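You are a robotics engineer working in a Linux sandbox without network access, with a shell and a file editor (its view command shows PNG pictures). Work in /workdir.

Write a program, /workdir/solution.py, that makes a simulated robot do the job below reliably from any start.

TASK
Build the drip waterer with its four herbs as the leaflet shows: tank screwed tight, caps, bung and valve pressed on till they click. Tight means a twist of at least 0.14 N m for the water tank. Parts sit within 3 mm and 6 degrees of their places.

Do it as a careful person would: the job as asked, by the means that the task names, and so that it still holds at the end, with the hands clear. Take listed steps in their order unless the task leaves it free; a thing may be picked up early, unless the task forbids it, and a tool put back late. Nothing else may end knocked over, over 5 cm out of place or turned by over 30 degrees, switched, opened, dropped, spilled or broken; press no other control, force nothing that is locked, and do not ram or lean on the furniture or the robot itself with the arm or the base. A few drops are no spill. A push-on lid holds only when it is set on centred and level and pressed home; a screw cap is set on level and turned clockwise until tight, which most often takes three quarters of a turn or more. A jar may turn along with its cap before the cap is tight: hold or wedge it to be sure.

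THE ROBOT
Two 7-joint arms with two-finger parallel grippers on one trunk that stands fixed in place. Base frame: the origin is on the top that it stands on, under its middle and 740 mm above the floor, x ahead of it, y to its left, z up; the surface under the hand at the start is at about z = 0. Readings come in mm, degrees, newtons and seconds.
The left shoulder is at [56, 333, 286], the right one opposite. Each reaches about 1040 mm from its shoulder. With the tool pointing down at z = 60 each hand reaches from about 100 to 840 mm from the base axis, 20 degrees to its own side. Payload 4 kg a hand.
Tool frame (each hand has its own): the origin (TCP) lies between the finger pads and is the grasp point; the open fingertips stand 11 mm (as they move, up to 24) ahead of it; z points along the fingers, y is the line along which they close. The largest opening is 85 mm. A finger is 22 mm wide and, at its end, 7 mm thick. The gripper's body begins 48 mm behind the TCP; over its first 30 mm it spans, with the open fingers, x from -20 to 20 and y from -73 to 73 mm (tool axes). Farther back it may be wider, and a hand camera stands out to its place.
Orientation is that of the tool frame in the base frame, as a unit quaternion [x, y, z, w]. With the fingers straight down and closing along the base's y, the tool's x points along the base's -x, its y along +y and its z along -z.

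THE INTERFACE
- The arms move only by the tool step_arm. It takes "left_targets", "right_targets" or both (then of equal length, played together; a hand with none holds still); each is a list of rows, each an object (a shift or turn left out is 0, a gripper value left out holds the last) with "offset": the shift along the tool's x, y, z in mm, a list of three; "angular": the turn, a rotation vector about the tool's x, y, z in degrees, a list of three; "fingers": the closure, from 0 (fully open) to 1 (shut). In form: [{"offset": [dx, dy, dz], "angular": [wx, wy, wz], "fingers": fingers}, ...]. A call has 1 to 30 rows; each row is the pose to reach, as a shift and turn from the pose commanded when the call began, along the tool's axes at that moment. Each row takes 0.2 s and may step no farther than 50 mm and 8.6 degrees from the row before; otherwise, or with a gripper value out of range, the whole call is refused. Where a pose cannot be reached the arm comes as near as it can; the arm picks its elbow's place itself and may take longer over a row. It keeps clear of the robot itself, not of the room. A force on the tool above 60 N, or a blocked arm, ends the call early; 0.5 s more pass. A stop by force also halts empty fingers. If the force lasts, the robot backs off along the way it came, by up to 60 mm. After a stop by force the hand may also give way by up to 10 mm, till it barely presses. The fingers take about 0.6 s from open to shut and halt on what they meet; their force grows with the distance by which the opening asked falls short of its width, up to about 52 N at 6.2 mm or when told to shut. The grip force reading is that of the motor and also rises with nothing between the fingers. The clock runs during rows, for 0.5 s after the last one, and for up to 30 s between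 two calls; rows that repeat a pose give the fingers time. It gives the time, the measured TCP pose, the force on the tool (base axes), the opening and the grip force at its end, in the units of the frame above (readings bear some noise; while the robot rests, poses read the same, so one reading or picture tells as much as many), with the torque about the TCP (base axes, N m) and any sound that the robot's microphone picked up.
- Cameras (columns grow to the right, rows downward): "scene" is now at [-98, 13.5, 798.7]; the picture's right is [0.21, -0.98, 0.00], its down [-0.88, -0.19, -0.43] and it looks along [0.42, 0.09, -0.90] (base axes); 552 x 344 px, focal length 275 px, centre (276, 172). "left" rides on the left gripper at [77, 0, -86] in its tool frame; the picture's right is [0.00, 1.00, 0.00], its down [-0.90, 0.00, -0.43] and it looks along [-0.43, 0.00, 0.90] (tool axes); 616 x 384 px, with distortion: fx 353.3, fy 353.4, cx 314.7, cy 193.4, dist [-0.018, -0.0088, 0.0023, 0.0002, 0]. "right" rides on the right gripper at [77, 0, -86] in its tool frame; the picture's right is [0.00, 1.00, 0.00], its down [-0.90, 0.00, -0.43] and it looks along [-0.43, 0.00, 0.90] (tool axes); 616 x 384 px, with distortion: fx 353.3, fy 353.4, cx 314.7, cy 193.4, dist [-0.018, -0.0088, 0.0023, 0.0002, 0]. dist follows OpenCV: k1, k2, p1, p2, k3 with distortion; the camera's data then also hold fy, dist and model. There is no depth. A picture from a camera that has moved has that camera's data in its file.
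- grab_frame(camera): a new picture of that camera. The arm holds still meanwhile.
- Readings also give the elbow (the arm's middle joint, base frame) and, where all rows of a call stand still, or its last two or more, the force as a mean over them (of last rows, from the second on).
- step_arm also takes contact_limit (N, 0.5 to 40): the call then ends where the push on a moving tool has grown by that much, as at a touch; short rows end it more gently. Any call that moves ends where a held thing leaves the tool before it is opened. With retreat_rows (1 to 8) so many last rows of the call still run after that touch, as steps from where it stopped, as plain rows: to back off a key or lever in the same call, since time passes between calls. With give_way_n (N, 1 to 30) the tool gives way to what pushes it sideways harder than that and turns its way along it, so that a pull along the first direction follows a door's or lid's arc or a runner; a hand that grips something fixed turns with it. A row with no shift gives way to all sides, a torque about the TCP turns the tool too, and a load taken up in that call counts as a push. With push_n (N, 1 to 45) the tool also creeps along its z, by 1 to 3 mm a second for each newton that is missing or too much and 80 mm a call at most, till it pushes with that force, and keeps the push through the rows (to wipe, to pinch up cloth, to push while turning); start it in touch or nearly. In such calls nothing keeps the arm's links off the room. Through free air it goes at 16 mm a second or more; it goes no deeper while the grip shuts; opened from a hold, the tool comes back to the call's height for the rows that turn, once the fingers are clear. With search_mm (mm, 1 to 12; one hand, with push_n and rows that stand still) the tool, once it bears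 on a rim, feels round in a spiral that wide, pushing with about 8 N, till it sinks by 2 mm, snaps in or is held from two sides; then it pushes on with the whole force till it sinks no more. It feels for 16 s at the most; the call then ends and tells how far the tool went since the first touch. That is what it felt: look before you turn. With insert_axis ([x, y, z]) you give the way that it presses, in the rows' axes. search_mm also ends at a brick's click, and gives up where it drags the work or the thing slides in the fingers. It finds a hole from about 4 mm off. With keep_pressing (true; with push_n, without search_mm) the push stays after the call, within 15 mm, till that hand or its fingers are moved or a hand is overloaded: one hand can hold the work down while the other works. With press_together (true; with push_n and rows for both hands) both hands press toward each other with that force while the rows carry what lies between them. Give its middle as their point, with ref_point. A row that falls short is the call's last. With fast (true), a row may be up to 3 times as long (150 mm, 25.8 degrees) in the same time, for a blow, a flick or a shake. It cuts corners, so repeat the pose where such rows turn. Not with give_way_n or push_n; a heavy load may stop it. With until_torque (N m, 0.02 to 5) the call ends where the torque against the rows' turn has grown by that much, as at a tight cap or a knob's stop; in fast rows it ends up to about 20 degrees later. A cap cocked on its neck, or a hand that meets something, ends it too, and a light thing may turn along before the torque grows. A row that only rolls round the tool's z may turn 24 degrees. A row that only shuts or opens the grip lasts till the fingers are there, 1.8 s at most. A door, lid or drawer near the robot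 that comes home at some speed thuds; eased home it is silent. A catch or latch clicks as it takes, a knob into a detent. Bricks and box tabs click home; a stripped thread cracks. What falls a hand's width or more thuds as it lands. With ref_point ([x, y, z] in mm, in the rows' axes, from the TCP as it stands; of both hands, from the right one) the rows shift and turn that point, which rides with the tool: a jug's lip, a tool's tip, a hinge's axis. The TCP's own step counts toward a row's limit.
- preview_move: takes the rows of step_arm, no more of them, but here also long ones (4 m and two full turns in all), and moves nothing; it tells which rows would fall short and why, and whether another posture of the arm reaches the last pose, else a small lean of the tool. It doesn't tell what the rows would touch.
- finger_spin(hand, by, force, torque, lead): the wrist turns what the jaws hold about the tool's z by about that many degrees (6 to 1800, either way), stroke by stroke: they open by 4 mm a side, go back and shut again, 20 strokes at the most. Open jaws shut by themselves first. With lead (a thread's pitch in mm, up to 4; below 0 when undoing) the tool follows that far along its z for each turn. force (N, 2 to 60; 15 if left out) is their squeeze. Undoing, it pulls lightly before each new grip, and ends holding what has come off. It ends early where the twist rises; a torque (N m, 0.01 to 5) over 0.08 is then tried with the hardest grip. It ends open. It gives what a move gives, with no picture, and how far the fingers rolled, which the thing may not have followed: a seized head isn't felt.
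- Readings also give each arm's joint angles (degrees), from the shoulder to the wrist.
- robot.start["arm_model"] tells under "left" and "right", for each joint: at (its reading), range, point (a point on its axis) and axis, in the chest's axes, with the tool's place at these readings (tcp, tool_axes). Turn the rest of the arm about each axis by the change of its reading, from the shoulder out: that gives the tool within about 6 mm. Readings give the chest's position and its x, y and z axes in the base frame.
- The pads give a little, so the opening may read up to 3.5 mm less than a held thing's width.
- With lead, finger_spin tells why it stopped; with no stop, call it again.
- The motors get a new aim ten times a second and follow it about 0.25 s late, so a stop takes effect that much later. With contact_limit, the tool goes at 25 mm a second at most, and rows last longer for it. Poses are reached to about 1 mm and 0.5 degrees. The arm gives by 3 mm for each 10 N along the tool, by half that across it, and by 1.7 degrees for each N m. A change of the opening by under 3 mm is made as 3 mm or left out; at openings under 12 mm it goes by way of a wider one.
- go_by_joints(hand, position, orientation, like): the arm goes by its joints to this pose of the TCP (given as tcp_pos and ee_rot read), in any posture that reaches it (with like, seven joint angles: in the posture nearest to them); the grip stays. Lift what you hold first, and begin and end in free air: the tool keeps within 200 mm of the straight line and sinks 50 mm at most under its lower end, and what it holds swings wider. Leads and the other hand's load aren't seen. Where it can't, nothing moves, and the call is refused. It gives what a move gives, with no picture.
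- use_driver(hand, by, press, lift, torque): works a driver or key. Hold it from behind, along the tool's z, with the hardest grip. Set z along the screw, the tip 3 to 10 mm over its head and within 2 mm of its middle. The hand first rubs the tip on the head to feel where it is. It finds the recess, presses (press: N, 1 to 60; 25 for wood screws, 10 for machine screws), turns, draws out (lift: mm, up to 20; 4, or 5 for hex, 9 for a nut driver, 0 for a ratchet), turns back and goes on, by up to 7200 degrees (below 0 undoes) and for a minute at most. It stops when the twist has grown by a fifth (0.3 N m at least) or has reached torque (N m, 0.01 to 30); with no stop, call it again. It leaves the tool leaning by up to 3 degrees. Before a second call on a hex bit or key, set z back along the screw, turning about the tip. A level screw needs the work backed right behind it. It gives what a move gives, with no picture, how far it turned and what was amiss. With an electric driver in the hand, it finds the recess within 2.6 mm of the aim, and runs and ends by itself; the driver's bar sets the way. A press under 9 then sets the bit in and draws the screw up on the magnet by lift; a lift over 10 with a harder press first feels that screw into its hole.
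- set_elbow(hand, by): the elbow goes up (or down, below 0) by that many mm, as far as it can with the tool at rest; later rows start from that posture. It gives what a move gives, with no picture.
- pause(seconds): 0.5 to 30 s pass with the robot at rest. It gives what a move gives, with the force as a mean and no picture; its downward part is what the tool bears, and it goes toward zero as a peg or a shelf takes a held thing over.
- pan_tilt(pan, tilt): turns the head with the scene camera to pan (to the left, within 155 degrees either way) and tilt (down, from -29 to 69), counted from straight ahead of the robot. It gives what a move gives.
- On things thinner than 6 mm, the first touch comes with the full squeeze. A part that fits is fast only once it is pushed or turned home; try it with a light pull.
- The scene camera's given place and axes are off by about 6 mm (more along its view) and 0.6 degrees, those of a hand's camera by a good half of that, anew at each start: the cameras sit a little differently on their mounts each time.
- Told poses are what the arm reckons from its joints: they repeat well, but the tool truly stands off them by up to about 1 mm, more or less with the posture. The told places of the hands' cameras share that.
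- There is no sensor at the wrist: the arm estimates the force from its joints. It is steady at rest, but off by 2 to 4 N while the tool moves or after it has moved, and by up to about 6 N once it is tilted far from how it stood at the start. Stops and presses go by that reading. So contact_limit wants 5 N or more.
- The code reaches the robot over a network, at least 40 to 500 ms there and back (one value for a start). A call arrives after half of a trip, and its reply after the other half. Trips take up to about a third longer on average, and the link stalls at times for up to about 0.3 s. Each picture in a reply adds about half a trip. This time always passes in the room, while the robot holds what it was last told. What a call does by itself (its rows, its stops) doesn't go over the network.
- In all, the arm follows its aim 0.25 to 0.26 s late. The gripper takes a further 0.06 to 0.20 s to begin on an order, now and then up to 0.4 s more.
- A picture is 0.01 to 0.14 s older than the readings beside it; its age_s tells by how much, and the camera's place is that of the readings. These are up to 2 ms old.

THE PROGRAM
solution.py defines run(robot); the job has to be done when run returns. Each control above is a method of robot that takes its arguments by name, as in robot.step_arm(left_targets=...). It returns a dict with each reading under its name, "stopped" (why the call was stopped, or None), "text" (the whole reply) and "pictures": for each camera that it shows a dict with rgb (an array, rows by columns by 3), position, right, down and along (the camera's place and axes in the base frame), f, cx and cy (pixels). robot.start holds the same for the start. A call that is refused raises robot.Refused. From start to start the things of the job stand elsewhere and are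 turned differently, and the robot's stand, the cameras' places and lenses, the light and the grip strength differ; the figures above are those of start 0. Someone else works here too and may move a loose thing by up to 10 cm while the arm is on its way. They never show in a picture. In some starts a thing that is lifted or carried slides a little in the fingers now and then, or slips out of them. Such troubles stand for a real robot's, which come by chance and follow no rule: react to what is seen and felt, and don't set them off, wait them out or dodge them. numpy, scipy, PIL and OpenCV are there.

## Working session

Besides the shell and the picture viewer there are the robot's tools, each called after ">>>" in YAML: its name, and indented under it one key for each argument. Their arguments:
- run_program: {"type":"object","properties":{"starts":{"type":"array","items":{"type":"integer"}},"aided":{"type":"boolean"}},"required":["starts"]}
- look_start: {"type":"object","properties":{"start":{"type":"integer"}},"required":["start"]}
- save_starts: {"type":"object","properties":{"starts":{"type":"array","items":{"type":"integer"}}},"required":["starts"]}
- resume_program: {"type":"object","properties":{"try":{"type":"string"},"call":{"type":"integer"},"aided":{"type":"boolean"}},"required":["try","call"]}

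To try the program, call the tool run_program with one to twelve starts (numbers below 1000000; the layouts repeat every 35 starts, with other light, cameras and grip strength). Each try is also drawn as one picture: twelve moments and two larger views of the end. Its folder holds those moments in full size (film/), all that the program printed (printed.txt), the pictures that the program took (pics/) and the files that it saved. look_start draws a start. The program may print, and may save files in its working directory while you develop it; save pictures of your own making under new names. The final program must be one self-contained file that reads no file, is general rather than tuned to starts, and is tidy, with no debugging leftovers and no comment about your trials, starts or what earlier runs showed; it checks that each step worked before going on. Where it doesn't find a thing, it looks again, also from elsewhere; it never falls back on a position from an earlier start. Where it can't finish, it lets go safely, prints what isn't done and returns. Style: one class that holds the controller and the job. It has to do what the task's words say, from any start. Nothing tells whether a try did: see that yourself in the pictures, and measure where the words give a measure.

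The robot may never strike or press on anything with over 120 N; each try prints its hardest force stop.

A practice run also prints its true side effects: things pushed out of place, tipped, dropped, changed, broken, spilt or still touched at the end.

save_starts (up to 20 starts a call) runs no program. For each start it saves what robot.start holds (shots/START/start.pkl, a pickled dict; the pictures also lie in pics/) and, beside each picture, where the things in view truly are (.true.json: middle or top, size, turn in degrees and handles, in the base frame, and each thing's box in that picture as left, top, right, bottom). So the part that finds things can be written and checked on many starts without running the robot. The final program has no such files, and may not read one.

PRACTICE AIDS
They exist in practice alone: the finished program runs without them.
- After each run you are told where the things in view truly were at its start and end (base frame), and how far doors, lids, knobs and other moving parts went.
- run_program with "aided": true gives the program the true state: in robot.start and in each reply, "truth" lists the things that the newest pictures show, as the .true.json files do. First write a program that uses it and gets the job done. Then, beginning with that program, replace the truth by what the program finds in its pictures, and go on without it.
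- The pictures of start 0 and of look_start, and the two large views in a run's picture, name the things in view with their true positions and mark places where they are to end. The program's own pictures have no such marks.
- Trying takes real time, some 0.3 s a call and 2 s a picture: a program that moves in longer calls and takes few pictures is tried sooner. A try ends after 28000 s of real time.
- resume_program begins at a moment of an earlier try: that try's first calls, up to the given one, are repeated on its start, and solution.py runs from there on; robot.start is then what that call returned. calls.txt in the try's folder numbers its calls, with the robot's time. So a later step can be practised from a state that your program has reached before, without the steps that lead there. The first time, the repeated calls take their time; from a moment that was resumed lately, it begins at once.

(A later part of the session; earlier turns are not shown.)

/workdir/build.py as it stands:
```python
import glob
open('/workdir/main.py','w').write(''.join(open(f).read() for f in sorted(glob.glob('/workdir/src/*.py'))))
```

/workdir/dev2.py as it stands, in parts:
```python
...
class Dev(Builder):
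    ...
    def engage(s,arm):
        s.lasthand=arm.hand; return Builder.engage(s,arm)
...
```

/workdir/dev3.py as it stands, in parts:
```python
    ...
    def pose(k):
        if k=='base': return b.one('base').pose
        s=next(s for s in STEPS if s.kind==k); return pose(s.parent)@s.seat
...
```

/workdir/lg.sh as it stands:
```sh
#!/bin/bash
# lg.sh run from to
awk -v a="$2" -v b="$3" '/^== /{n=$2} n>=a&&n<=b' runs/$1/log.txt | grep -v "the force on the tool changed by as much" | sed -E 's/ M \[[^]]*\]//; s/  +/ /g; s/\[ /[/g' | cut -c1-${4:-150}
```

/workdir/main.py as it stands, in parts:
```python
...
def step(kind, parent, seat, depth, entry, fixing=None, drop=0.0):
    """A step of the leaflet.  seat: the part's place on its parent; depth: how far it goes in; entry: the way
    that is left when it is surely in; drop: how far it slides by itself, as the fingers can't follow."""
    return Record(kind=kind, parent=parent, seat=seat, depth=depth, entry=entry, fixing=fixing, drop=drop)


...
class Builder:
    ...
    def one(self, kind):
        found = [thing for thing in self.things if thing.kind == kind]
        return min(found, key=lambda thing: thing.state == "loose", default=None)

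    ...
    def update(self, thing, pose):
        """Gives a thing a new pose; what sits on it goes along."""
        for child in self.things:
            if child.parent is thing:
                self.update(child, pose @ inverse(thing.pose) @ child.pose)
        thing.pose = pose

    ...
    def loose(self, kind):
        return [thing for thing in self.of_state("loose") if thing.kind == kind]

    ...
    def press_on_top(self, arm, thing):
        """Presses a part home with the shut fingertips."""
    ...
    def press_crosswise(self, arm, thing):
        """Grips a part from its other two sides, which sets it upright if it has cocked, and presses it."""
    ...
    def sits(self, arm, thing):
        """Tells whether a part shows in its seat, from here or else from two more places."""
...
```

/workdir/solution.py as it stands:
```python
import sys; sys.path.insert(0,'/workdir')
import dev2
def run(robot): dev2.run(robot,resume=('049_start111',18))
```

```bash
cd /workdir && ./lg.sh 049_start111 18 18 170 | head -50; echo ------; ./lg.sh 053_start111 18 18 150 | head -14
```

```text
== 18 valve call 506 t 1012.4 cpu 106
 pick right valve [255.4 -594.9 8.7] seated
 confirm 513 True valve [255.3 -594.5 8.7] 90 [-0.2 -1. ] ([255.0, -595.0, 9.0], 90)
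 picked True o 17.9 tilt 30
 [523] fit_held valve sup 0.87 n 38 ch [-0.5 0.1 0. -0. -0.3 0. ] at [272.8 -310.8 347.4] err [-0.2 1.2 -0.6] (-91.0, 1)
 [523] held valve slide [-0.4 0.1 0. -0. -0.3 0. ] err [-0.2 1.2 -0.6] 1
 [523] locate lid sup 0.85 n 78 ch [1.2 1.2 -0. 0.5 -0.2 0. ] at [275. -309.8 299.5] err [-0. 1.2 0.5] (-148.0, 0)
 left 6.2 | t 1049.5 right [274.7, -330.8, 340.5] F [1.9, -1.0, -1.2] o 17.9
 pushed, left 4.3 | t 1051.3 right [275.1, -330.4, 338.3] F [1.5, -1.0, 12.1] o 17.9
 pressed 20 | t 1054.9 right [275.3, -330.3, 337.1] F [1.0, -1.1, 18.5] o 17.9
 pressed 27 | t 1056.7 right [275.7, -330.5, 334.5] F [-0.4, -1.4, 25.5] o 17.9
 pressed 34 | t 1058.5 right [275.7, -330.7, 334.0] F [-0.4, -2.1, 34.2] o 17.9
 pressed 40 | t 1060.3 right [275.8, -330.6, 333.6] F [-0.3, -2.0, 39.8] o 17.9
 pressed 45 | t 1062.1 right [275.0, -330.5, 333.3] F [-0.6, -1.4, 46.3] o 17.9
 eased | t 1063.9 right [274.8, -330.2, 334.7] F [-0.3, -1.7, 5.6] o 17.9
 [536] sits valve sup 0.97 n 39 ch [0.1 -0.7 0.1 0. -0.5 0. ] at [275.1 -310.5 317.6] err [0.1 0.5 -0.4] (-91.0, 2)
 [540] heard: snap
 pressed 25 | t 1074.1 right [275.3, -324.8, 349.9] F [1.5, -0.3, 24.2] o 0.0
 eased | t 1075.9 right [274.9, -324.4, 350.6] F [1.9, -0.6, 7.3] o 0.0
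------
== 18 valve call 506 t 1012.4 cpu 1
 pick right valve [255.4 -594.9 8.7] seated
 [513] <genexpr> valve sup 0.00 n 41 ch [-0.2 -0.1 0. 0. 0. -0. ] at [255.2 -595. 8.7] err None None
 confirm 513 False valve [255.4 -594.9 8.7] 90 [-0.3 -1. ] None
 picked False o 85.0 tilt 15
 search valve [258.7 -582.8 0. ] call 513
 NOT FOUND valve 778 seen [('valve', [275.0, -311.0, 318.0], 2, 612)]
Traceback (most recent call last):
 File "/workdir/main.py", line 1896, in install
 self.fetch(step.kind, goal)
 ~~~~~~~~~~^^^^^^^^^^^^^^^^^
 File "/workdir/main.py", line 1752, in fetch
 raise LookupError(f"no {kind} was found")
LookupError: no valve was found
```

>>> resume_program:
  try: "049_start111"
  call: 506
  aided: true

```text
start 111: the program ran to its end; ended at 1080 s after 41 calls; force stops 0; side effects: none; picture: runs/054_start111/film.png
truly, at the start (base frame, mm): waterer base middle [274.0, -312.0, 22.0], turned 0.0 degrees; square post middle [462.0, -655.0, 79.0], turned -90.0 degrees; pipe cross middle [197.0, -88.0, 21.0], turned 88.0 degrees; potted herb middle [168.0, -490.0, 42.0], turned -36.0 degrees; dripper middle [171.0, -695.0, 6.0], turned 106.0 degrees; potted herb middle [185.0, -600.0, 42.0], turned -90.0 degrees; potted herb middle [45.0, -670.0, 42.0], turned 132.0 degrees; dripper middle [332.0, -550.0, 6.0], turned -116.0 degrees; potted herb middle [296.0, -662.0, 42.0], turned 49.0 degrees; dripper middle [378.0, -813.0, 6.0], turned 20.0 degrees; tank strainer middle [516.0, -70.0, 16.0], turned -37.0 degrees; tank lid middle [438.0, -248.0, 15.0], turned -148.0 degrees; dripper cap middle [596.0, -664.0, 10.0], turned -165.0 degrees; dripper cap middle [327.0, -795.0, 10.0], turned -52.0 degrees; dripper cap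 middle [274.0, -475.0, 10.0], turned -165.0 degrees; dripper cap middle [243.0, -546.0, 10.0], turned -62.0 degrees
truly, at the end (base frame, mm): 
ok 18 14 worst 1.4 [('turn', 1)] [('dripper', (6.0, 85), '')]
```

```bash
cd /workdir && ./lg.sh 054_start111 18 18 170 | head -30
cat > dev7.py <<'E'
"""resumes with the valve standing unsnapped in the lid, and presses it from the top and crosswise"""
from dev2 import *
import dev2
class D(Dev):
    def install(s,step):
        parent=s.one(step.parent); thing=s.loose(step.kind)[0]; arm=s.arms['right']; s.lasthand='right'
        s.readings.update({k:v for k,v in s.robot.start.items()}); s.engage(arm)
        thing.pose,thing.parent,thing.state=parent.pose@step.seat,parent,'seated'; s.reached=18
        print(s.sits(arm,thing))
        if MODE: s.press_on_top(arm,thing); print('top',s.heard, s.sits(arm,thing))
        s.press_crosswise(arm,thing); print('cross',s.heard, s.sits(arm,thing))
def run(robot,mode):
    global MODE; MODE=mode
    dev2.run(robot,resume=('049_start111',18),Dev=D)
E
printf "import sys; sys.path.insert(0,'/workdir')\nimport dev7\ndef run(robot): dev7.run(robot,1)\n" > solution.py
```

```text
== 18 valve call 506 t 1012.4 cpu 1
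 pick right valve [255.4 -594.9 8.7] seated
 confirm 513 True valve [255.1 -594.9 8.7] 90 [-0.2 -1. ] ([255.0, -595.0, 9.0], 90)
 picked True o 17.9 tilt 15
 [524] fit_held valve sup 0.95 n 41 ch [-0.5 -0.1 0.1 0. -0.2 -0. ] at [273.3 -310.8 347.7] err [0.3 1.2 -0.3] (-105.0, 0)
 [524] held valve slide [-0.4 -0.1 0.1 0. -0.2 -0. ] err [0.3 1.2 -0.3] 0
 [524] locate lid sup 0.61 n 92 ch [1.9 2.1 0.2 0.7 -0.3 0. ] at [275.6 -308.9 299.7] err [0.6 2.1 0.7] (-148.0, 0)
 left 6.6 | t 1050.9 right [270.4, -329.3, 340.4] F [0.9, -0.4, 0.2] o 17.9
 pushed, left 4.8 | t 1052.8 right [270.1, -329.1, 338.3] F [1.1, -0.4, 10.4] o 17.9
 pressed 20 | t 1056.4 right [270.3, -328.6, 337.5] F [1.0, -0.5, 19.3] o 17.9
 pressed 27 | t 1058.2 right [269.7, -328.0, 335.9] F [0.6, -1.2, 24.7] o 17.9
 [531] heard: snap
 pressed 34 | t 1060.0 right [269.1, -328.0, 329.0] F [0.6, -0.9, 29.4] o 17.9
 eased | t 1061.8 right [270.3, -328.3, 330.1] F [0.8, -1.0, 7.0] o 17.9
 [535] sits valve sup 1.00 n 41 ch [-0.3 -1.8 -1.2 0.3 -0.2 0. ] at [275.3 -310.7 316.3] err [0.3 0.3 -0.7] (-104.0, 0)
```

>>> resume_program:
  try: "049_start111"
  call: 536
  aided: true

```text
start 111: the program ran to its end; ended at 1106 s after 28 calls; force stops 0; side effects: none; picture: runs/055_start111/film.png
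truly, at the start (base frame, mm): waterer base middle [274.0, -312.0, 22.0], turned 0.0 degrees; square post middle [462.0, -655.0, 79.0], turned -90.0 degrees; pipe cross middle [197.0, -88.0, 21.0], turned 88.0 degrees; potted herb middle [168.0, -490.0, 42.0], turned -36.0 degrees; dripper middle [171.0, -695.0, 6.0], turned 106.0 degrees; potted herb middle [185.0, -600.0, 42.0], turned -90.0 degrees; potted herb middle [45.0, -670.0, 42.0], turned 132.0 degrees; dripper middle [332.0, -550.0, 6.0], turned -116.0 degrees; potted herb middle [296.0, -662.0, 42.0], turned 49.0 degrees; dripper middle [378.0, -813.0, 6.0], turned 20.0 degrees; tank strainer middle [516.0, -70.0, 16.0], turned -37.0 degrees; tank lid middle [438.0, -248.0, 15.0], turned -148.0 degrees; dripper cap middle [596.0, -664.0, 10.0], turned -165.0 degrees; dripper cap middle [327.0, -795.0, 10.0], turned -52.0 degrees; dripper cap middle [274.0, -475.0, 10.0], turned -165.0 degrees; dripper cap middle [243.0, -546.0, 10.0], turned -62.0 degrees
truly, at the end (base frame, mm): 
ok 18 16 worst 1.4 [('turn', 0)] [('dripper', (6.0, 85), '')]
```

```bash
cd /workdir && cat runs/055_start111/log.txt | cut -c1-190 | head -30; cat final.py; python3 final.py; wc -l solution.py; cp solution.py tmp/final_056.py
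```

```text
  [507] sits valve sup 0.94 n 48 ch [ 1.1 -0.4  0.7  0.2 -0.4  0. ] at [ 274.9 -311.4  318.2] err [-0.1 -0.4  0.2] (-91.0, 2)
True
   [509] stopped in row 6 (right hand): the force on the tool changed by as much as was asked; the commanded pose now lies on the row's line, as far along as the tool got
   [511] heard: snap
    pressed 25 | t 1074.2 right [274.2, -326.8, 349.4] F [1.9, -1.2, 25.1] M [0.29, 0.31, 0.18] o 0.0
    eased | t 1076.0 right [273.6, -325.9, 350.2] F [2.6, -1.2, 4.4] M [-0.05, 0.33, 0.27] o 0.0
  [514] sits valve sup 0.89 n 37 ch [ 1.  -0.5 -0.9 -0.3 -0.5  0. ] at [ 274.7 -311.5  316.6] err [-0.3 -0.5 -0.4] (-91.0, 0)
top snap True
  [517] locate lid sup 0.95 n 57 ch [ 1.2  0.3  0.  -0.   0.   0. ] at [ 275.  -310.7  299.5] err [-0.   0.3  0.5] (-147.0, 0)
    eased | t 1092.4 right [275.9, -310.4, 343.0] F [1.2, -0.6, 4.2] M [-0.15, 0.25, 0.07] o 17.9
  [525] sits valve sup 0.94 n 71 ch [ 0.4  0.5  1.  -0.6  1.   0. ] at [ 275.4 -310.2  318.5] err [0.4 0.8 1.5] (-90.0, 0)
cross snap True
import re, subprocess
subprocess.run(['python3','/workdir/build.py'])
s=open('/workdir/main.py').read()
s=re.sub(r'\n *self\.note\(.*\)(?=\n)','',s)
s=s.replace("""            if not self.things:
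                self.survey()
""","""            self.survey()
""").replace("        return not steps\n","")
assert 'note(' not in s and max(map(len,s.split('\n')))<=120
compile(s,'s','exec'); open('/workdir/solution.py','w').write(s); print(len(s.split('\n')),'lines')
1993 lines
1992 solution.py
```

>>> run_program:
  starts: [116,117,118,119,120,121,122,123,124,125,126,127]

```text
start 116: the program ran to its end; ended at 1121 s after 539 calls; force stops 0; side effects: none; picture: runs/056_start116/film.png
truly, at the start (base frame, mm): waterer base middle [309.0, 50.0, 22.0], turned -90.0 degrees; square post middle [462.0, -255.0, 79.0], turned -90.0 degrees; pipe cross middle [276.0, 350.0, 21.0], turned 142.0 degrees; potted herb middle [215.0, -124.0, 42.0], turned 1.0 degrees; dripper middle [451.0, -74.0, 6.0], turned 112.0 degrees; potted herb middle [359.0, -357.0, 42.0], turned -145.0 degrees; dripper middle [126.0, 16.0, 6.0], turned 71.0 degrees; potted herb middle [247.0, -386.0, 42.0], turned -91.0 degrees; dripper middle [54.0, -203.0, 6.0], turned 64.0 degrees; potted herb middle [301.0, -189.0, 42.0], turned 18.0 degrees; dripper middle [309.0, -280.0, 6.0], turned 150.0 degrees; tank strainer middle [441.0, 427.0, 16.0], turned 75.0 degrees; tank lid middle [422.0, 204.0, 15.0], turned -94.0 degrees; dripper cap middle [152.0, -119.0, 10.0], turned 164.0 degrees; dripper cap middle [624.0, -236.0, 10.0], turned -98.0 degrees; dripper cap middle [429.0, -396.0, 10.0], turned -163.0 degrees
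truly, at the end (base frame, mm): waterer base middle [309.0, 50.0, 22.0], turned -90.0 degrees; square post middle [309.0, 50.0, 91.0], turned -1.0 degrees; pipe cross middle [309.0, 50.0, 169.0], turned 90.0 degrees; potted herb middle [366.0, 109.0, 58.0], turned -31.0 degrees; potted herb middle [367.0, -7.0, 58.0], turned -86.0 degrees; potted herb middle [251.0, 109.0, 58.0], turned 14.0 degrees; potted herb middle [250.0, -8.0, 58.0], turned 49.0 degrees; tank strainer middle [308.0, 50.0, 276.0], turned 30.0 degrees; tank lid middle [308.0, 50.0, 299.0], turned -79.0 degrees; dripper cap middle [251.0, -8.0, 189.0], turned 120.0 degrees; dripper cap middle [367.0, -8.0, 189.0], turned -86.0 degrees; dripper cap middle [367.0, 108.0, 189.0], turned -147.0 degrees; dripper cap middle [251.0, 108.0, 189.0], turned 2.0 degrees; water tank middle [309.0, 50.0, 228.0], turned -21.0 degrees; air valve middle [308.0, 50.0, 317.0], turned 74.0 degrees; drain bung middle [231.0, 50.0, 31.0], turned -138.0 degrees

start 117: the program ran to its end; ended at 1415 s after 716 calls; force stops 0; side effects: none; picture: runs/056_start117/film.png
truly, at the start (base frame, mm): waterer base middle [294.0, 54.0, 22.0], turned -89.0 degrees; square post middle [462.0, -255.0, 79.0], turned -90.0 degrees; pipe cross middle [252.0, 316.0, 21.0], turned -28.0 degrees; potted herb middle [22.0, -205.0, 42.0], turned -167.0 degrees; dripper middle [263.0, -170.0, 6.0], turned -22.0 degrees; potted herb middle [207.0, -101.0, 42.0], turned -4.0 degrees; dripper middle [496.0, -222.0, 6.0], turned 161.0 degrees; potted herb middle [362.0, -101.0, 42.0], turned 166.0 degrees; dripper middle [352.0, -304.0, 6.0], turned -178.0 degrees; potted herb middle [59.0, -97.0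, 42.0], turned -8.0 degrees; dripper middle [359.0, -231.0, 6.0], turned 15.0 degrees; tank strainer middle [396.0, 326.0, 16.0], turned -84.0 degrees; tank lid middle [415.0, 219.0, 15.0], turned -98.0 degrees; dripper cap middle [350.0, -410.0, 10.0], turned -7.0 degrees; dripper cap middle [210.0, -280.0, 10.0], turned 56.0 degrees; dripper cap middle [269.0, -246.0, 10.0], turned 90.0 degrees
truly, at the end (base frame, mm): waterer base middle [294.0, 54.0, 22.0], turned -89.0 degrees; square post middle [294.0, 54.0, 91.0], turned 0.0 degrees; pipe cross middle [294.0, 54.0, 169.0], turned 1.0 degrees; potted herb middle [235.0, 111.0, 58.0], turned 119.0 degrees; potted herb middle [352.0, 113.0, 58.0], turned -79.0 degrees; potted herb middle [354.0, -3.0, 58.0], turned 163.0 degrees; potted herb middle [236.0, -5.0, 58.0], turned -37.0 degrees; tank strainer middle [295.0, 53.0, 276.0], turned -157.0 degrees; tank lid middle [295.0, 53.0, 299.0], turned -82.0 degrees; dripper cap middle [238.0, -5.0, 189.0], turned 68.0 degrees; dripper cap middle [354.0, -3.0, 189.0], turned -2.0 degrees; dripper cap middle [351.0, 113.0, 189.0], turned -78.0 degrees; dripper cap middle [235.0, 111.0, 189.0], turned 26.0 degrees; water tank middle [294.0, 54.0, 228.0], turned 31.0 degrees; air valve middle [295.0, 53.0, 317.0], turned -61.0 degrees; drain bung middle [216.0, 52.0, 31.0], turned 144.0 degrees

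start 118: the program ran to its end; ended at 1391 s after 596 calls; force stops 0; side effects: none; picture: runs/056_start118/film.png
truly, at the start (base frame, mm): waterer base middle [330.0, 60.0, 22.0], turned -88.0 degrees; square post middle [462.0, -255.0, 79.0], turned -90.0 degrees; pipe cross middle [241.0, 301.0, 21.0], turned 173.0 degrees; potted herb middle [548.0, -236.0, 42.0], turned -9.0 degrees; dripper middle [108.0, -16.0, 6.0], turned -5.0 degrees; potted herb middle [93.0, -113.0, 42.0], turned 92.0 degrees; dripper middle [351.0, -281.0, 6.0], turned 72.0 degrees; potted herb middle [129.0, 74.0, 42.0], turned -8.0 degrees; dripper middle [178.0, -73.0, 6.0], turned 22.0 degrees; potted herb middle [352.0, -409.0, 42.0], turned -110.0 degrees; dripper middle [247.0, -304.0, 6.0], turned 144.0 degrees; tank strainer middle [420.0, 315.0, 16.0], turned 20.0 degrees; tank lid middle [529.0, 364.0, 15.0], turned 29.0 degrees; dripper cap middle [333.0, -171.0, 10.0], turned 104.0 degrees; dripper cap middle [263.0, -91.0, 10.0], turned 104.0 degrees; dripper cap middle [420.0, -354.0, 10.0], turned -36.0 degrees
truly, at the end (base frame, mm): waterer base middle [330.0, 60.0, 22.0], turned -88.0 degrees; square post middle [330.0, 60.0, 91.0], turned 1.0 degrees; pipe cross middle [329.0, 60.0, 169.0], turned -178.0 degrees; potted herb middle [386.0, 120.0, 58.0], turned 38.0 degrees; potted herb middle [270.0, 117.0, 58.0], turned 169.0 degrees; potted herb middle [390.0, 5.0, 58.0], turned -67.0 degrees; potted herb middle [273.0, 0.0, 58.0], turned -47.0 degrees; tank strainer middle [330.0, 60.0, 276.0], turned 6.0 degrees; tank lid middle [330.0, 61.0, 299.0], turned 1.0 degrees; dripper cap middle [270.0, 117.0, 189.0], turned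 180.0 degrees; dripper cap middle [273.0, 1.0, 189.0], turned -164.0 degrees; dripper cap middle [389.0, 4.0, 189.0], turned 7.0 degrees; dripper cap middle [386.0, 120.0, 189.0], turned 119.0 degrees; water tank middle [329.0, 60.0, 228.0], turned 77.0 degrees; air valve middle [330.0, 61.0, 317.0], turned 76.0 degrees; drain bung middle [252.0, 58.0, 31.0], turned 32.0 degrees

start 119: the program ran to its end; ended at 1769 s after 825 calls; force stops 0; side effects: none; picture: runs/056_start119/film.png
truly, at the start (base frame, mm): waterer base middle [309.0, 50.0, 22.0], turned -90.0 degrees; square post middle [462.0, -255.0, 79.0], turned -90.0 degrees; pipe cross middle [237.0, 268.0, 21.0], turned 12.0 degrees; potted herb middle [229.0, -108.0, 42.0], turned 93.0 degrees; dripper middle [110.0, 0.0, 6.0], turned -5.0 degrees; potted herb middle [367.0, -376.0, 42.0], turned 127.0 degrees; dripper middle [593.0, -197.0, 6.0], turned -70.0 degrees; potted herb middle [623.0, -287.0, 42.0], turned -164.0 degrees; dripper middle [168.0, -312.0, 6.0], turned -165.0 degrees; potted herb middle [202.0, -218.0, 42.0], turned -162.0 degrees; dripper middle [556.0, -247.0, 6.0], turned -101.0 degrees; tank strainer middle [430.0, 318.0, 16.0], turned 4.0 degrees; tank lid middle [422.0, 221.0, 15.0], turned -104.0 degrees; dripper cap middle [167.0, -61.0, 10.0], turned -41.0 degrees; dripper cap middle [90.0, -144.0, 10.0], turned 0.0 degrees; dripper cap middle [270.0, -184.0, 10.0], turned -14.0 degrees
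truly, at the end (base frame, mm): waterer base middle [309.0, 50.0, 22.0], turned -90.0 degrees; square post middle [309.0, 50.0, 91.0], turned -1.0 degrees; pipe cross middle [309.0, 50.0, 169.0], turned 0.0 degrees; potted herb middle [251.0, -8.0, 58.0], turned 38.0 degrees; potted herb middle [368.0, 108.0, 58.0], turned -130.0 degrees; potted herb middle [250.0, 108.0, 58.0], turned 110.0 degrees; potted herb middle [367.0, -8.0, 58.0], turned -177.0 degrees; tank strainer middle [309.0, 51.0, 276.0], turned 3.0 degrees; tank lid middle [309.0, 52.0, 299.0], turned -89.0 degrees; dripper cap middle [367.0, -8.0, 189.0], turned -97.0 degrees; dripper cap middle [368.0, 108.0, 189.0], turned -179.0 degrees; dripper cap middle [252.0, 109.0, 189.0], turned -31.0 degrees; dripper cap middle [251.0, -7.0, 189.0], turned 177.0 degrees; water tank middle [309.0, 50.0, 228.0], turned 180.0 degrees; air valve middle [309.0, 52.0, 317.0], turned -71.0 degrees; drain bung middle [231.0, 51.0, 31.0], turned 134.0 degrees
Trying again, as the herb slipped out of the fingers.
Trying again, as the herb slipped out of the fingers.
Trying again, as the herb slipped out of the fingers.

start 120: the program ran to its end; ended at 972 s after 499 calls; force stops 0; side effects: none; picture: runs/056_start120/film.png
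truly, at the start (base frame, mm): waterer base middle [309.0, 131.0, 22.0], turned -85.0 degrees; square post middle [462.0, -155.0, 79.0], turned -90.0 degrees; pipe cross middle [241.0, 340.0, 21.0], turned -173.0 degrees; potted herb middle [237.0, -184.0, 42.0], turned 24.0 degrees; dripper middle [351.0, 312.0, 6.0], turned -7.0 degrees; potted herb middle [321.0, -193.0, 42.0], turned -139.0 degrees; dripper middle [215.0, -266.0, 6.0], turned 123.0 degrees; potted herb middle [313.0, -65.0, 42.0], turned -158.0 degrees; dripper middle [463.0, -304.0, 6.0], turned 102.0 degrees; potted herb middle [36.0, -138.0, 42.0], turned 29.0 degrees; dripper middle [215.0, -117.0, 6.0], turned -116.0 degrees; tank strainer middle [469.0, 478.0, 16.0], turned -3.0 degrees; tank lid middle [432.0, 311.0, 15.0], turned -75.0 degrees; dripper cap middle [85.0, 128.0, 10.0], turned -64.0 degrees; dripper cap middle [458.0, 84.0, 10.0], turned -30.0 degrees; dripper cap middle [120.0, -41.0, 10.0], turned 136.0 degrees
truly, at the end (base frame, mm): waterer base middle [310.0, 132.0, 22.0], turned -87.0 degrees; square post middle [310.0, 132.0, 91.0], turned 1.0 degrees; pipe cross middle [310.0, 132.0, 169.0], turned -178.0 degrees; potted herb middle [254.0, 72.0, 58.0], turned 58.0 degrees; potted herb middle [371.0, 76.0, 58.0], turned -120.0 degrees; potted herb middle [365.0, 193.0, 58.0], turned -154.0 degrees; potted herb middle [248.0, 188.0, 58.0], turned -13.0 degrees; tank strainer middle [309.0, 132.0, 276.0], turned -15.0 degrees; tank lid middle [309.0, 132.0, 299.0], turned -58.0 degrees; dripper cap middle [254.0, 72.0, 189.0], turned -48.0 degrees; dripper cap middle [370.0, 76.0, 189.0], turned -28.0 degrees; dripper cap middle [250.0, 188.0, 189.0], turned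 62.0 degrees; dripper cap middle [366.0, 192.0, 189.0], turned -20.0 degrees; water tank middle [310.0, 132.0, 228.0], turned -27.0 degrees; air valve middle [309.0, 132.0, 317.0], turned 97.0 degrees; drain bung middle [232.0, 129.0, 31.0], turned 1.0 degrees

start 121: the program ran to its end; ended at 1237 s after 596 calls; force stops 0; side effects: none; picture: runs/056_start121/film.png
truly, at the start (base frame, mm): waterer base middle [216.0, 64.0, 22.0], turned -90.0 degrees; square post middle [412.0, -255.0, 79.0], turned -90.0 degrees; pipe cross middle [263.0, 285.0, 21.0], turned -90.0 degrees; potted herb middle [265.0, -228.0, 42.0], turned -100.0 degrees; dripper middle [391.0, -7.0, 6.0], turned -111.0 degrees; potted herb middle [143.0, -128.0, 42.0], turned 75.0 degrees; dripper middle [552.0, -213.0, 6.0], turned 145.0 degrees; potted herb middle [253.0, -108.0, 42.0], turned -99.0 degrees; dripper middle [291.0, -166.0, 6.0], turned -100.0 degrees; potted herb middle [267.0, -321.0, 42.0], turned 158.0 degrees; dripper middle [186.0, -254.0, 6.0], turned -102.0 degrees; tank strainer middle [401.0, 420.0, 16.0], turned -122.0 degrees; tank lid middle [389.0, 149.0, 15.0], turned 166.0 degrees; dripper cap middle [30.0, -252.0, 10.0], turned 165.0 degrees; dripper cap middle [133.0, -351.0, 10.0], turned -11.0 degrees; dripper cap middle [497.0, -185.0, 10.0], turned 73.0 degrees
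truly, at the end (base frame, mm): waterer base middle [216.0, 64.0, 22.0], turned -90.0 degrees; square post middle [216.0, 64.0, 91.0], turned 0.0 degrees; pipe cross middle [216.0, 64.0, 169.0], turned -90.0 degrees; potted herb middle [158.0, 7.0, 58.0], turned -100.0 degrees; potted herb middle [274.0, 7.0, 58.0], turned 30.0 degrees; potted herb middle [274.0, 122.0, 58.0], turned -144.0 degrees; potted herb middle [158.0, 121.0, 58.0], turned -171.0 degrees; tank strainer middle [215.0, 64.0, 276.0], turned 163.0 degrees; tank lid middle [215.0, 64.0, 299.0], turned -180.0 degrees; dripper cap middle [273.0, 123.0, 189.0], turned 0.0 degrees; dripper cap middle [157.0, 122.0, 189.0], turned -23.0 degrees; dripper cap middle [158.0, 6.0, 189.0], turned -167.0 degrees; dripper cap middle [274.0, 7.0, 189.0], turned 91.0 degrees; water tank middle [216.0, 64.0, 228.0], turned -90.0 degrees; air valve middle [215.0, 64.0, 317.0], turned -59.0 degrees; drain bung middle [138.0, 64.0, 31.0], turned 23.0 degrees

start 122: the program ran to its end; ended at 1193 s after 518 calls; force stops 0; side effects: none; picture: runs/056_start122/film.png
truly, at the start (base frame, mm): waterer base middle [224.0, 159.0, 22.0], turned 168.0 degrees; square post middle [462.0, -155.0, 79.0], turned -90.0 degrees; pipe cross middle [286.0, 391.0, 21.0], turned -23.0 degrees; potted herb middle [95.0, -32.0, 42.0], turned 80.0 degrees; dripper middle [414.0, 73.0, 6.0], turned -23.0 degrees; potted herb middle [58.0, -153.0, 42.0], turned -149.0 degrees; dripper middle [428.0, 189.0, 6.0], turned -87.0 degrees; potted herb middle [172.0, -15.0, 42.0], turned 2.0 degrees; dripper middle [325.0, -59.0, 6.0], turned 17.0 degrees; potted herb middle [442.0, -275.0, 42.0],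 turned -60.0 degrees; dripper middle [262.0, -60.0, 6.0], turned 94.0 degrees; tank strainer middle [412.0, 555.0, 16.0], turned 17.0 degrees; tank lid middle [435.0, 307.0, 15.0], turned -86.0 degrees; dripper cap middle [312.0, -225.0, 10.0], turned 100.0 degrees; dripper cap middle [636.0, -101.0, 10.0], turned 13.0 degrees; dripper cap middle [580.0, -123.0, 10.0], turned -139.0 degrees
truly, at the end (base frame, mm): waterer base middle [224.0, 159.0, 22.0], turned 168.0 degrees; square post middle [224.0, 159.0, 91.0], turned -103.0 degrees; pipe cross middle [224.0, 159.0, 169.0], turned -12.0 degrees; potted herb middle [180.0, 228.0, 58.0], turned 67.0 degrees; potted herb middle [156.0, 114.0, 58.0], turned 170.0 degrees; potted herb middle [269.0, 90.0, 58.0], turned 21.0 degrees; tank strainer middle [224.0, 159.0, 276.0], turned 5.0 degrees; tank lid middle [225.0, 159.0, 299.0], turned -51.0 degrees; dripper cap middle [179.0, 228.0, 189.0], turned -165.0 degrees; dripper cap middle [269.0, 91.0, 189.0], turned -61.0 degrees; dripper cap middle [155.0, 114.0, 189.0], turned -13.0 degrees; water tank middle [224.0, 159.0, 228.0], turned 33.0 degrees; air valve middle [225.0, 159.0, 317.0], turned 64.0 degrees

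start 123: the program ran to its end; ended at 1026 s after 520 calls; force stops 0; side effects: none; picture: runs/056_start123/film.png
truly, at the start (base frame, mm): waterer base middle [309.0, -350.0, 22.0], turned -90.0 degrees; square post middle [462.0, -655.0, 79.0], turned -90.0 degrees; pipe cross middle [317.0, -143.0, 21.0], turned 91.0 degrees; potted herb middle [122.0, -447.0, 42.0], turned -135.0 degrees; dripper middle [200.0, -577.0, 6.0], turned -143.0 degrees; potted herb middle [57.0, -564.0, 42.0], turned -91.0 degrees; dripper middle [464.0, -462.0, 6.0], turned 146.0 degrees; potted herb middle [326.0, -619.0, 42.0], turned 116.0 degrees; dripper middle [247.0, -770.0, 6.0], turned 122.0 degrees; potted herb middle [227.0, -642.0, 42.0], turned 97.0 degrees; dripper middle [415.0, -795.0, 6.0], turned -2.0 degrees; tank strainer middle [430.0, 51.0, 16.0], turned -84.0 degrees; tank lid middle [488.0, -45.0, 15.0], turned -146.0 degrees; dripper cap middle [86.0, -673.0, 10.0], turned 96.0 degrees; dripper cap middle [317.0, -819.0, 10.0], turned 77.0 degrees; dripper cap middle [338.0, -556.0, 10.0], turned 2.0 degrees
truly, at the end (base frame, mm): waterer base middle [309.0, -350.0, 22.0], turned -90.0 degrees; square post middle [309.0, -350.0, 91.0], turned 0.0 degrees; pipe cross middle [309.0, -350.0, 169.0], turned 90.0 degrees; potted herb middle [252.0, -409.0, 58.0], turned -135.0 degrees; potted herb middle [252.0, -292.0, 58.0], turned -17.0 degrees; potted herb middle [367.0, -292.0, 58.0], turned 160.0 degrees; tank strainer middle [309.0, -350.0, 276.0], turned -84.0 degrees; tank lid middle [309.0, -349.0, 299.0], turned -130.0 degrees; dripper cap middle [251.0, -408.0, 189.0], turned 111.0 degrees; dripper cap middle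 [251.0, -292.0, 189.0], turned -178.0 degrees; dripper cap middle [367.0, -292.0, 189.0], turned -11.0 degrees; water tank middle [309.0, -350.0, 228.0], turned -75.0 degrees; air valve middle [309.0, -349.0, 317.0], turned -120.0 degrees; drain bung middle [231.0, -350.0, 31.0], turned -27.0 degrees

start 124: the program ran to its end; ended at 1104 s after 550 calls; force stops 0; side effects: none; picture: runs/056_start124/film.png
truly, at the start (base frame, mm): waterer base middle [222.0, 142.0, 22.0], turned -90.0 degrees; square post middle [462.0, -155.0, 79.0], turned -90.0 degrees; pipe cross middle [304.0, 371.0, 21.0], turned -98.0 degrees; potted herb middle [410.0, -300.0, 42.0], turned 92.0 degrees; dripper middle [462.0, 205.0, 6.0], turned 180.0 degrees; potted herb middle [314.0, -113.0, 42.0], turned -120.0 degrees; dripper middle [130.0, -133.0, 6.0], turned 22.0 degrees; potted herb middle [279.0, -26.0, 42.0], turned -61.0 degrees; dripper middle [144.0, -73.0, 6.0], turned 104.0 degrees; potted herb middle [565.0, -118.0, 42.0], turned 101.0 degrees; dripper middle [580.0, -216.0, 6.0], turned -171.0 degrees; tank strainer middle [539.0, 444.0, 16.0], turned -53.0 degrees; tank lid middle [439.0, 294.0, 15.0], turned -112.0 degrees; dripper cap middle [82.0, -157.0, 10.0], turned 105.0 degrees; dripper cap middle [344.0, -319.0, 10.0], turned -70.0 degrees; dripper cap middle [446.0, 135.0, 10.0], turned -3.0 degrees
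truly, at the end (base frame, mm): waterer base middle [222.0, 142.0, 22.0], turned -90.0 degrees; square post middle [222.0, 142.0, 91.0], turned -1.0 degrees; pipe cross middle [222.0, 142.0, 169.0], turned -91.0 degrees; potted herb middle [163.0, 83.0, 58.0], turned 153.0 degrees; potted herb middle [281.0, 84.0, 58.0], turned -106.0 degrees; potted herb middle [281.0, 199.0, 58.0], turned -91.0 degrees; potted herb middle [165.0, 201.0, 58.0], turned -154.0 degrees; tank strainer middle [222.0, 143.0, 276.0], turned -84.0 degrees; tank lid middle [222.0, 143.0, 299.0], turned -160.0 degrees; dripper cap middle [164.0, 85.0, 189.0], turned 133.0 degrees; dripper cap middle [281.0, 199.0, 189.0], turned -9.0 degrees; dripper cap middle [280.0, 83.0, 189.0], turned -3.0 degrees; dripper cap middle [165.0, 201.0, 189.0], turned -149.0 degrees; water tank middle [222.0, 142.0, 228.0], turned -92.0 degrees; air valve middle [222.0, 143.0, 317.0], turned -61.0 degrees; drain bung middle [144.0, 142.0, 31.0], turned 158.0 degrees

start 125: the program ran to its end; ended at 1214 s after 584 calls; force stops 0; side effects: none; picture: runs/056_start125/film.png
truly, at the start (base frame, mm): waterer base middle [300.0, 95.0, 22.0], turned -89.0 degrees; square post middle [462.0, -205.0, 79.0], turned -90.0 degrees; pipe cross middle [222.0, 333.0, 21.0], turned 154.0 degrees; potted herb middle [198.0, -98.0, 42.0], turned 80.0 degrees; dripper middle [152.0, 124.0, 6.0], turned 167.0 degrees; potted herb middle [109.0, -79.0, 42.0], turned -43.0 degrees; dripper middle [403.0, -369.0, 6.0], turned -12.0 degrees; potted herb middle [321.0, -344.0, 42.0], turned 136.0 degrees; dripper middle [268.0, -136.0, 6.0], turned 50.0 degrees; potted herb middle [85.0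, 90.0, 42.0], turned 100.0 degrees; dripper middle [294.0, -258.0, 6.0], turned -141.0 degrees; tank strainer middle [424.0, 512.0, 16.0], turned -168.0 degrees; tank lid middle [432.0, 256.0, 15.0], turned 168.0 degrees; dripper cap middle [47.0, -198.0, 10.0], turned -113.0 degrees; dripper cap middle [541.0, -275.0, 10.0], turned -76.0 degrees; dripper cap middle [231.0, -203.0, 10.0], turned 100.0 degrees
truly, at the end (base frame, mm): waterer base middle [300.0, 95.0, 22.0], turned -89.0 degrees; square post middle [300.0, 95.0, 91.0], turned -90.0 degrees; pipe cross middle [300.0, 95.0, 169.0], turned -179.0 degrees; potted herb middle [358.0, 153.0, 58.0], turned 127.0 degrees; potted herb middle [359.0, 38.0, 58.0], turned 3.0 degrees; potted herb middle [243.0, 36.0, 58.0], turned 62.0 degrees; potted herb middle [241.0, 152.0, 58.0], turned 116.0 degrees; tank strainer middle [300.0, 94.0, 276.0], turned 163.0 degrees; tank lid middle [301.0, 94.0, 299.0], turned 140.0 degrees; dripper cap middle [359.0, 38.0, 189.0], turned 155.0 degrees; dripper cap middle [241.0, 152.0, 189.0], turned 91.0 degrees; dripper cap middle [243.0, 36.0, 189.0], turned 118.0 degrees; dripper cap middle [357.0, 154.0, 189.0], turned -141.0 degrees; water tank middle [300.0, 95.0, 228.0], turned -14.0 degrees; air valve middle [301.0, 94.0, 317.0], turned 44.0 degrees; drain bung middle [222.0, 94.0, 31.0], turned 79.0 degrees

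start 126: the program ran to its end; ended at 1104 s after 572 calls; force stops 0; side effects: none; picture: runs/056_start126/film.png
truly, at the start (base frame, mm): waterer base middle [309.0, 150.0, 22.0], turned -90.0 degrees; square post middle [462.0, -155.0, 79.0], turned -90.0 degrees; pipe cross middle [273.0, 398.0, 21.0], turned -81.0 degrees; potted herb middle [64.0, 91.0, 42.0], turned 43.0 degrees; dripper middle [131.0, 126.0, 6.0], turned 174.0 degrees; potted herb middle [188.0, -276.0, 42.0], turned -95.0 degrees; dripper middle [21.0, -82.0, 6.0], turned 83.0 degrees; potted herb middle [386.0, -254.0, 42.0], turned 103.0 degrees; dripper middle [464.0, 158.0, 6.0], turned 11.0 degrees; potted herb middle [300.0, -96.0, 42.0], turned -12.0 degrees; dripper middle [347.0, -27.0, 6.0], turned -60.0 degrees; tank strainer middle [312.0, 551.0, 16.0], turned 35.0 degrees; tank lid middle [516.0, 443.0, 15.0], turned 137.0 degrees; dripper cap middle [229.0, -136.0, 10.0], turned 9.0 degrees; dripper cap middle [170.0, -25.0, 10.0], turned -49.0 degrees; dripper cap middle [469.0, 78.0, 10.0], turned -97.0 degrees
truly, at the end (base frame, mm): waterer base middle [309.0, 150.0, 22.0], turned -90.0 degrees; square post middle [309.0, 150.0, 91.0], turned -91.0 degrees; pipe cross middle [309.0, 150.0, 169.0], turned -90.0 degrees; potted herb middle [252.0, 92.0, 58.0], turned -1.0 degrees; potted herb middle [251.0, 209.0, 58.0], turned 159.0 degrees; potted herb middle [367.0, 93.0, 58.0], turned 162.0 degrees; potted herb middle [367.0, 208.0, 58.0], turned 34.0 degrees; tank strainer middle [308.0, 150.0, 276.0], turned -10.0 degrees; tank lid middle [309.0, 150.0, 299.0], turned 92.0 degrees; dripper cap middle [367.0, 208.0, 189.0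], turned 175.0 degrees; dripper cap middle [251.0, 92.0, 189.0], turned -32.0 degrees; dripper cap middle [367.0, 92.0, 189.0], turned -97.0 degrees; dripper cap middle [251.0, 208.0, 189.0], turned -17.0 degrees; water tank middle [309.0, 150.0, 228.0], turned -89.0 degrees; air valve middle [309.0, 150.0, 317.0], turned 31.0 degrees; drain bung middle [231.0, 150.0, 31.0], turned 84.0 degrees

start 127: the program ran to its end; ended at 1160 s after 630 calls; force stops 0; side effects: none; picture: runs/056_start127/film.png
truly, at the start (base frame, mm): waterer base middle [313.0, -339.0, 22.0], turned -83.0 degrees; square post middle [462.0, -655.0, 79.0], turned -90.0 degrees; pipe cross middle [166.0, -53.0, 21.0], turned 151.0 degrees; potted herb middle [40.0, -603.0, 42.0], turned -49.0 degrees; potted herb middle [290.0, -545.0, 42.0], turned 171.0 degrees; dripper middle [423.0, -763.0, 6.0], turned -175.0 degrees; potted herb middle [178.0, -681.0, 42.0], turned 87.0 degrees; dripper middle [344.0, -790.0, 6.0], turned 125.0 degrees; potted herb middle [337.0, -659.0, 42.0], turned 3.0 degrees; dripper middle [109.0, -489.0, 6.0], turned -43.0 degrees; tank strainer middle [322.0, -86.0, 16.0], turned 91.0 degrees; tank lid middle [466.0, 29.0, 15.0], turned 172.0 degrees; dripper cap middle [109.0, -556.0, 10.0], turned 172.0 degrees; dripper cap middle [137.0, -389.0, 10.0], turned -105.0 degrees; dripper cap middle [405.0, -491.0, 10.0], turned 3.0 degrees; dripper cap middle [273.0, -715.0, 10.0], turned -163.0 degrees
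truly, at the end (base frame, mm): waterer base middle [312.0, -338.0, 22.0], turned -87.0 degrees; square post middle [312.0, -338.0, 91.0], turned -87.0 degrees; pipe cross middle [312.0, -338.0, 169.0], turned 94.0 degrees; potted herb middle [250.0, -283.0, 58.0], turned 29.0 degrees; potted herb middle [366.0, -277.0, 58.0], turned -172.0 degrees; potted herb middle [257.0, -400.0, 58.0], turned -54.0 degrees; tank strainer middle [313.0, -337.0, 276.0], turned 19.0 degrees; tank lid middle [313.0, -338.0, 299.0], turned -169.0 degrees; dripper cap middle [250.0, -284.0, 189.0], turned 148.0 degrees; dripper cap middle [366.0, -276.0, 189.0], turned 141.0 degrees; dripper cap middle [258.0, -400.0, 189.0], turned -85.0 degrees; water tank middle [312.0, -338.0, 228.0], turned 177.0 degrees; air valve middle [313.0, -338.0, 317.0], turned -116.0 degrees; drain bung middle [234.0, -342.0, 31.0], turned 79.0 degrees
```

```bash
cd /workdir && ls runs/056_start122 runs/056_start122/film && head -5 runs/056_start122/calls.txt | cut -c1-250 && grep -n "finger_spin" runs/056_start122/calls.txt | cut -c1-300; for s in $(seq 116 127); do echo $s $(grep -c snap runs/056_start$s/calls.txt) $(grep -c finger_spin runs/056_start$s/calls.txt) $(wc -l < runs/056_start$s/printed.txt); done; ls runs/056_start122/pics | tail -4
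```

```text
runs/056_start122:
calls.txt
film
film.png
pics
printed.txt
solution.py

runs/056_start122/film:
00_0s.png
01_27s.png
02_77s.png
03_125s.png
04_177s.png
05_277s.png
06_382s.png
07_588s.png
08_690s.png
09_810s.png
10_1032s.png
11_1193s.png
1 1.6 s pan_tilt
2 2.0 s grab_frame
3 4.2 s pan_tilt
4 4.6 s grab_frame
5 6.5 s step_arm
430:430 980.0 s finger_spin
431:431 1018.0 s finger_spin
116 0 2 0
117 0 2 0
118 0 2 0
119 0 2 3
120 0 2 0
121 0 2 0
122 0 2 0
123 0 2 0
124 0 2 0
125 0 2 0
126 0 2 0
127 0 2 0
559_left.json
559_left.png
569_left.json
569_left.png
```

View /workdir/runs/056_start122/film.png

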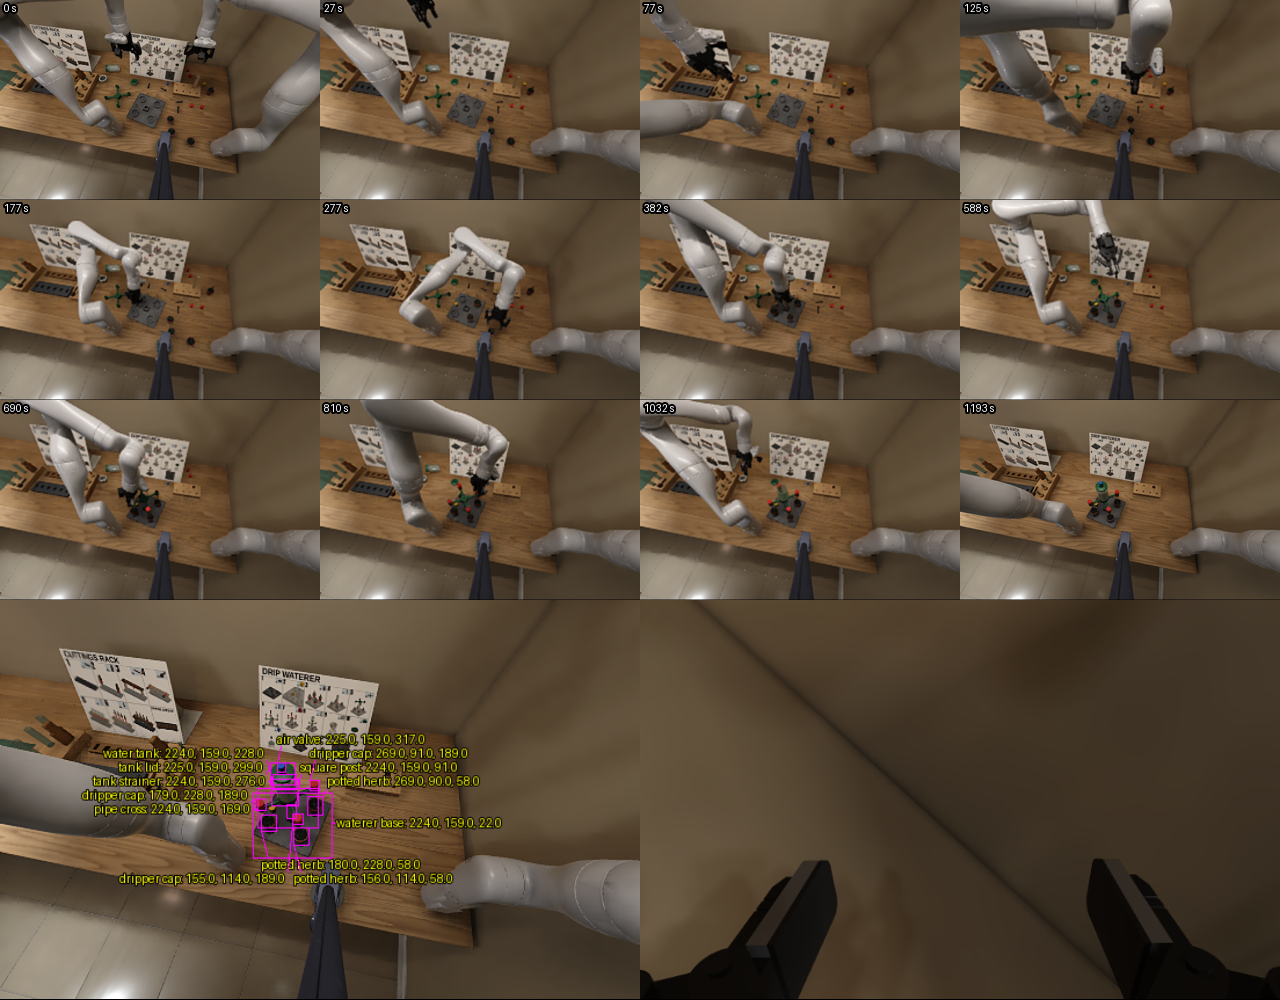

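```bash
cd /workdir && cat > t101.py <<'E'
import sys,glob,cv2,numpy as np
run=sys.argv[1]; tiles=[]
for s in sys.argv[2:]:
    f=sorted(glob.glob(f'runs/{run}_start{s}/pics/*.png'))
    f=[x for x in f if 'scene' not in x]
    im=cv2.imread(f[-1]); im=np.clip((im/255.)**0.7*255,0,255).astype(np.uint8); im=cv2.resize(im,(462,288)); cv2.putText(im,s,(5,20),0,0.7,(0,255,255),2); tiles.append(im)
while len(tiles)%3: tiles.append(tiles[0]*0)
cv2.imwrite('tmp/a.png',np.vstack([np.hstack(tiles[k:k+3]) for k in range(0,len(tiles),3)]))
E
python3 t101.py 056 $(seq 116 127)
```

```text
(no output)
```

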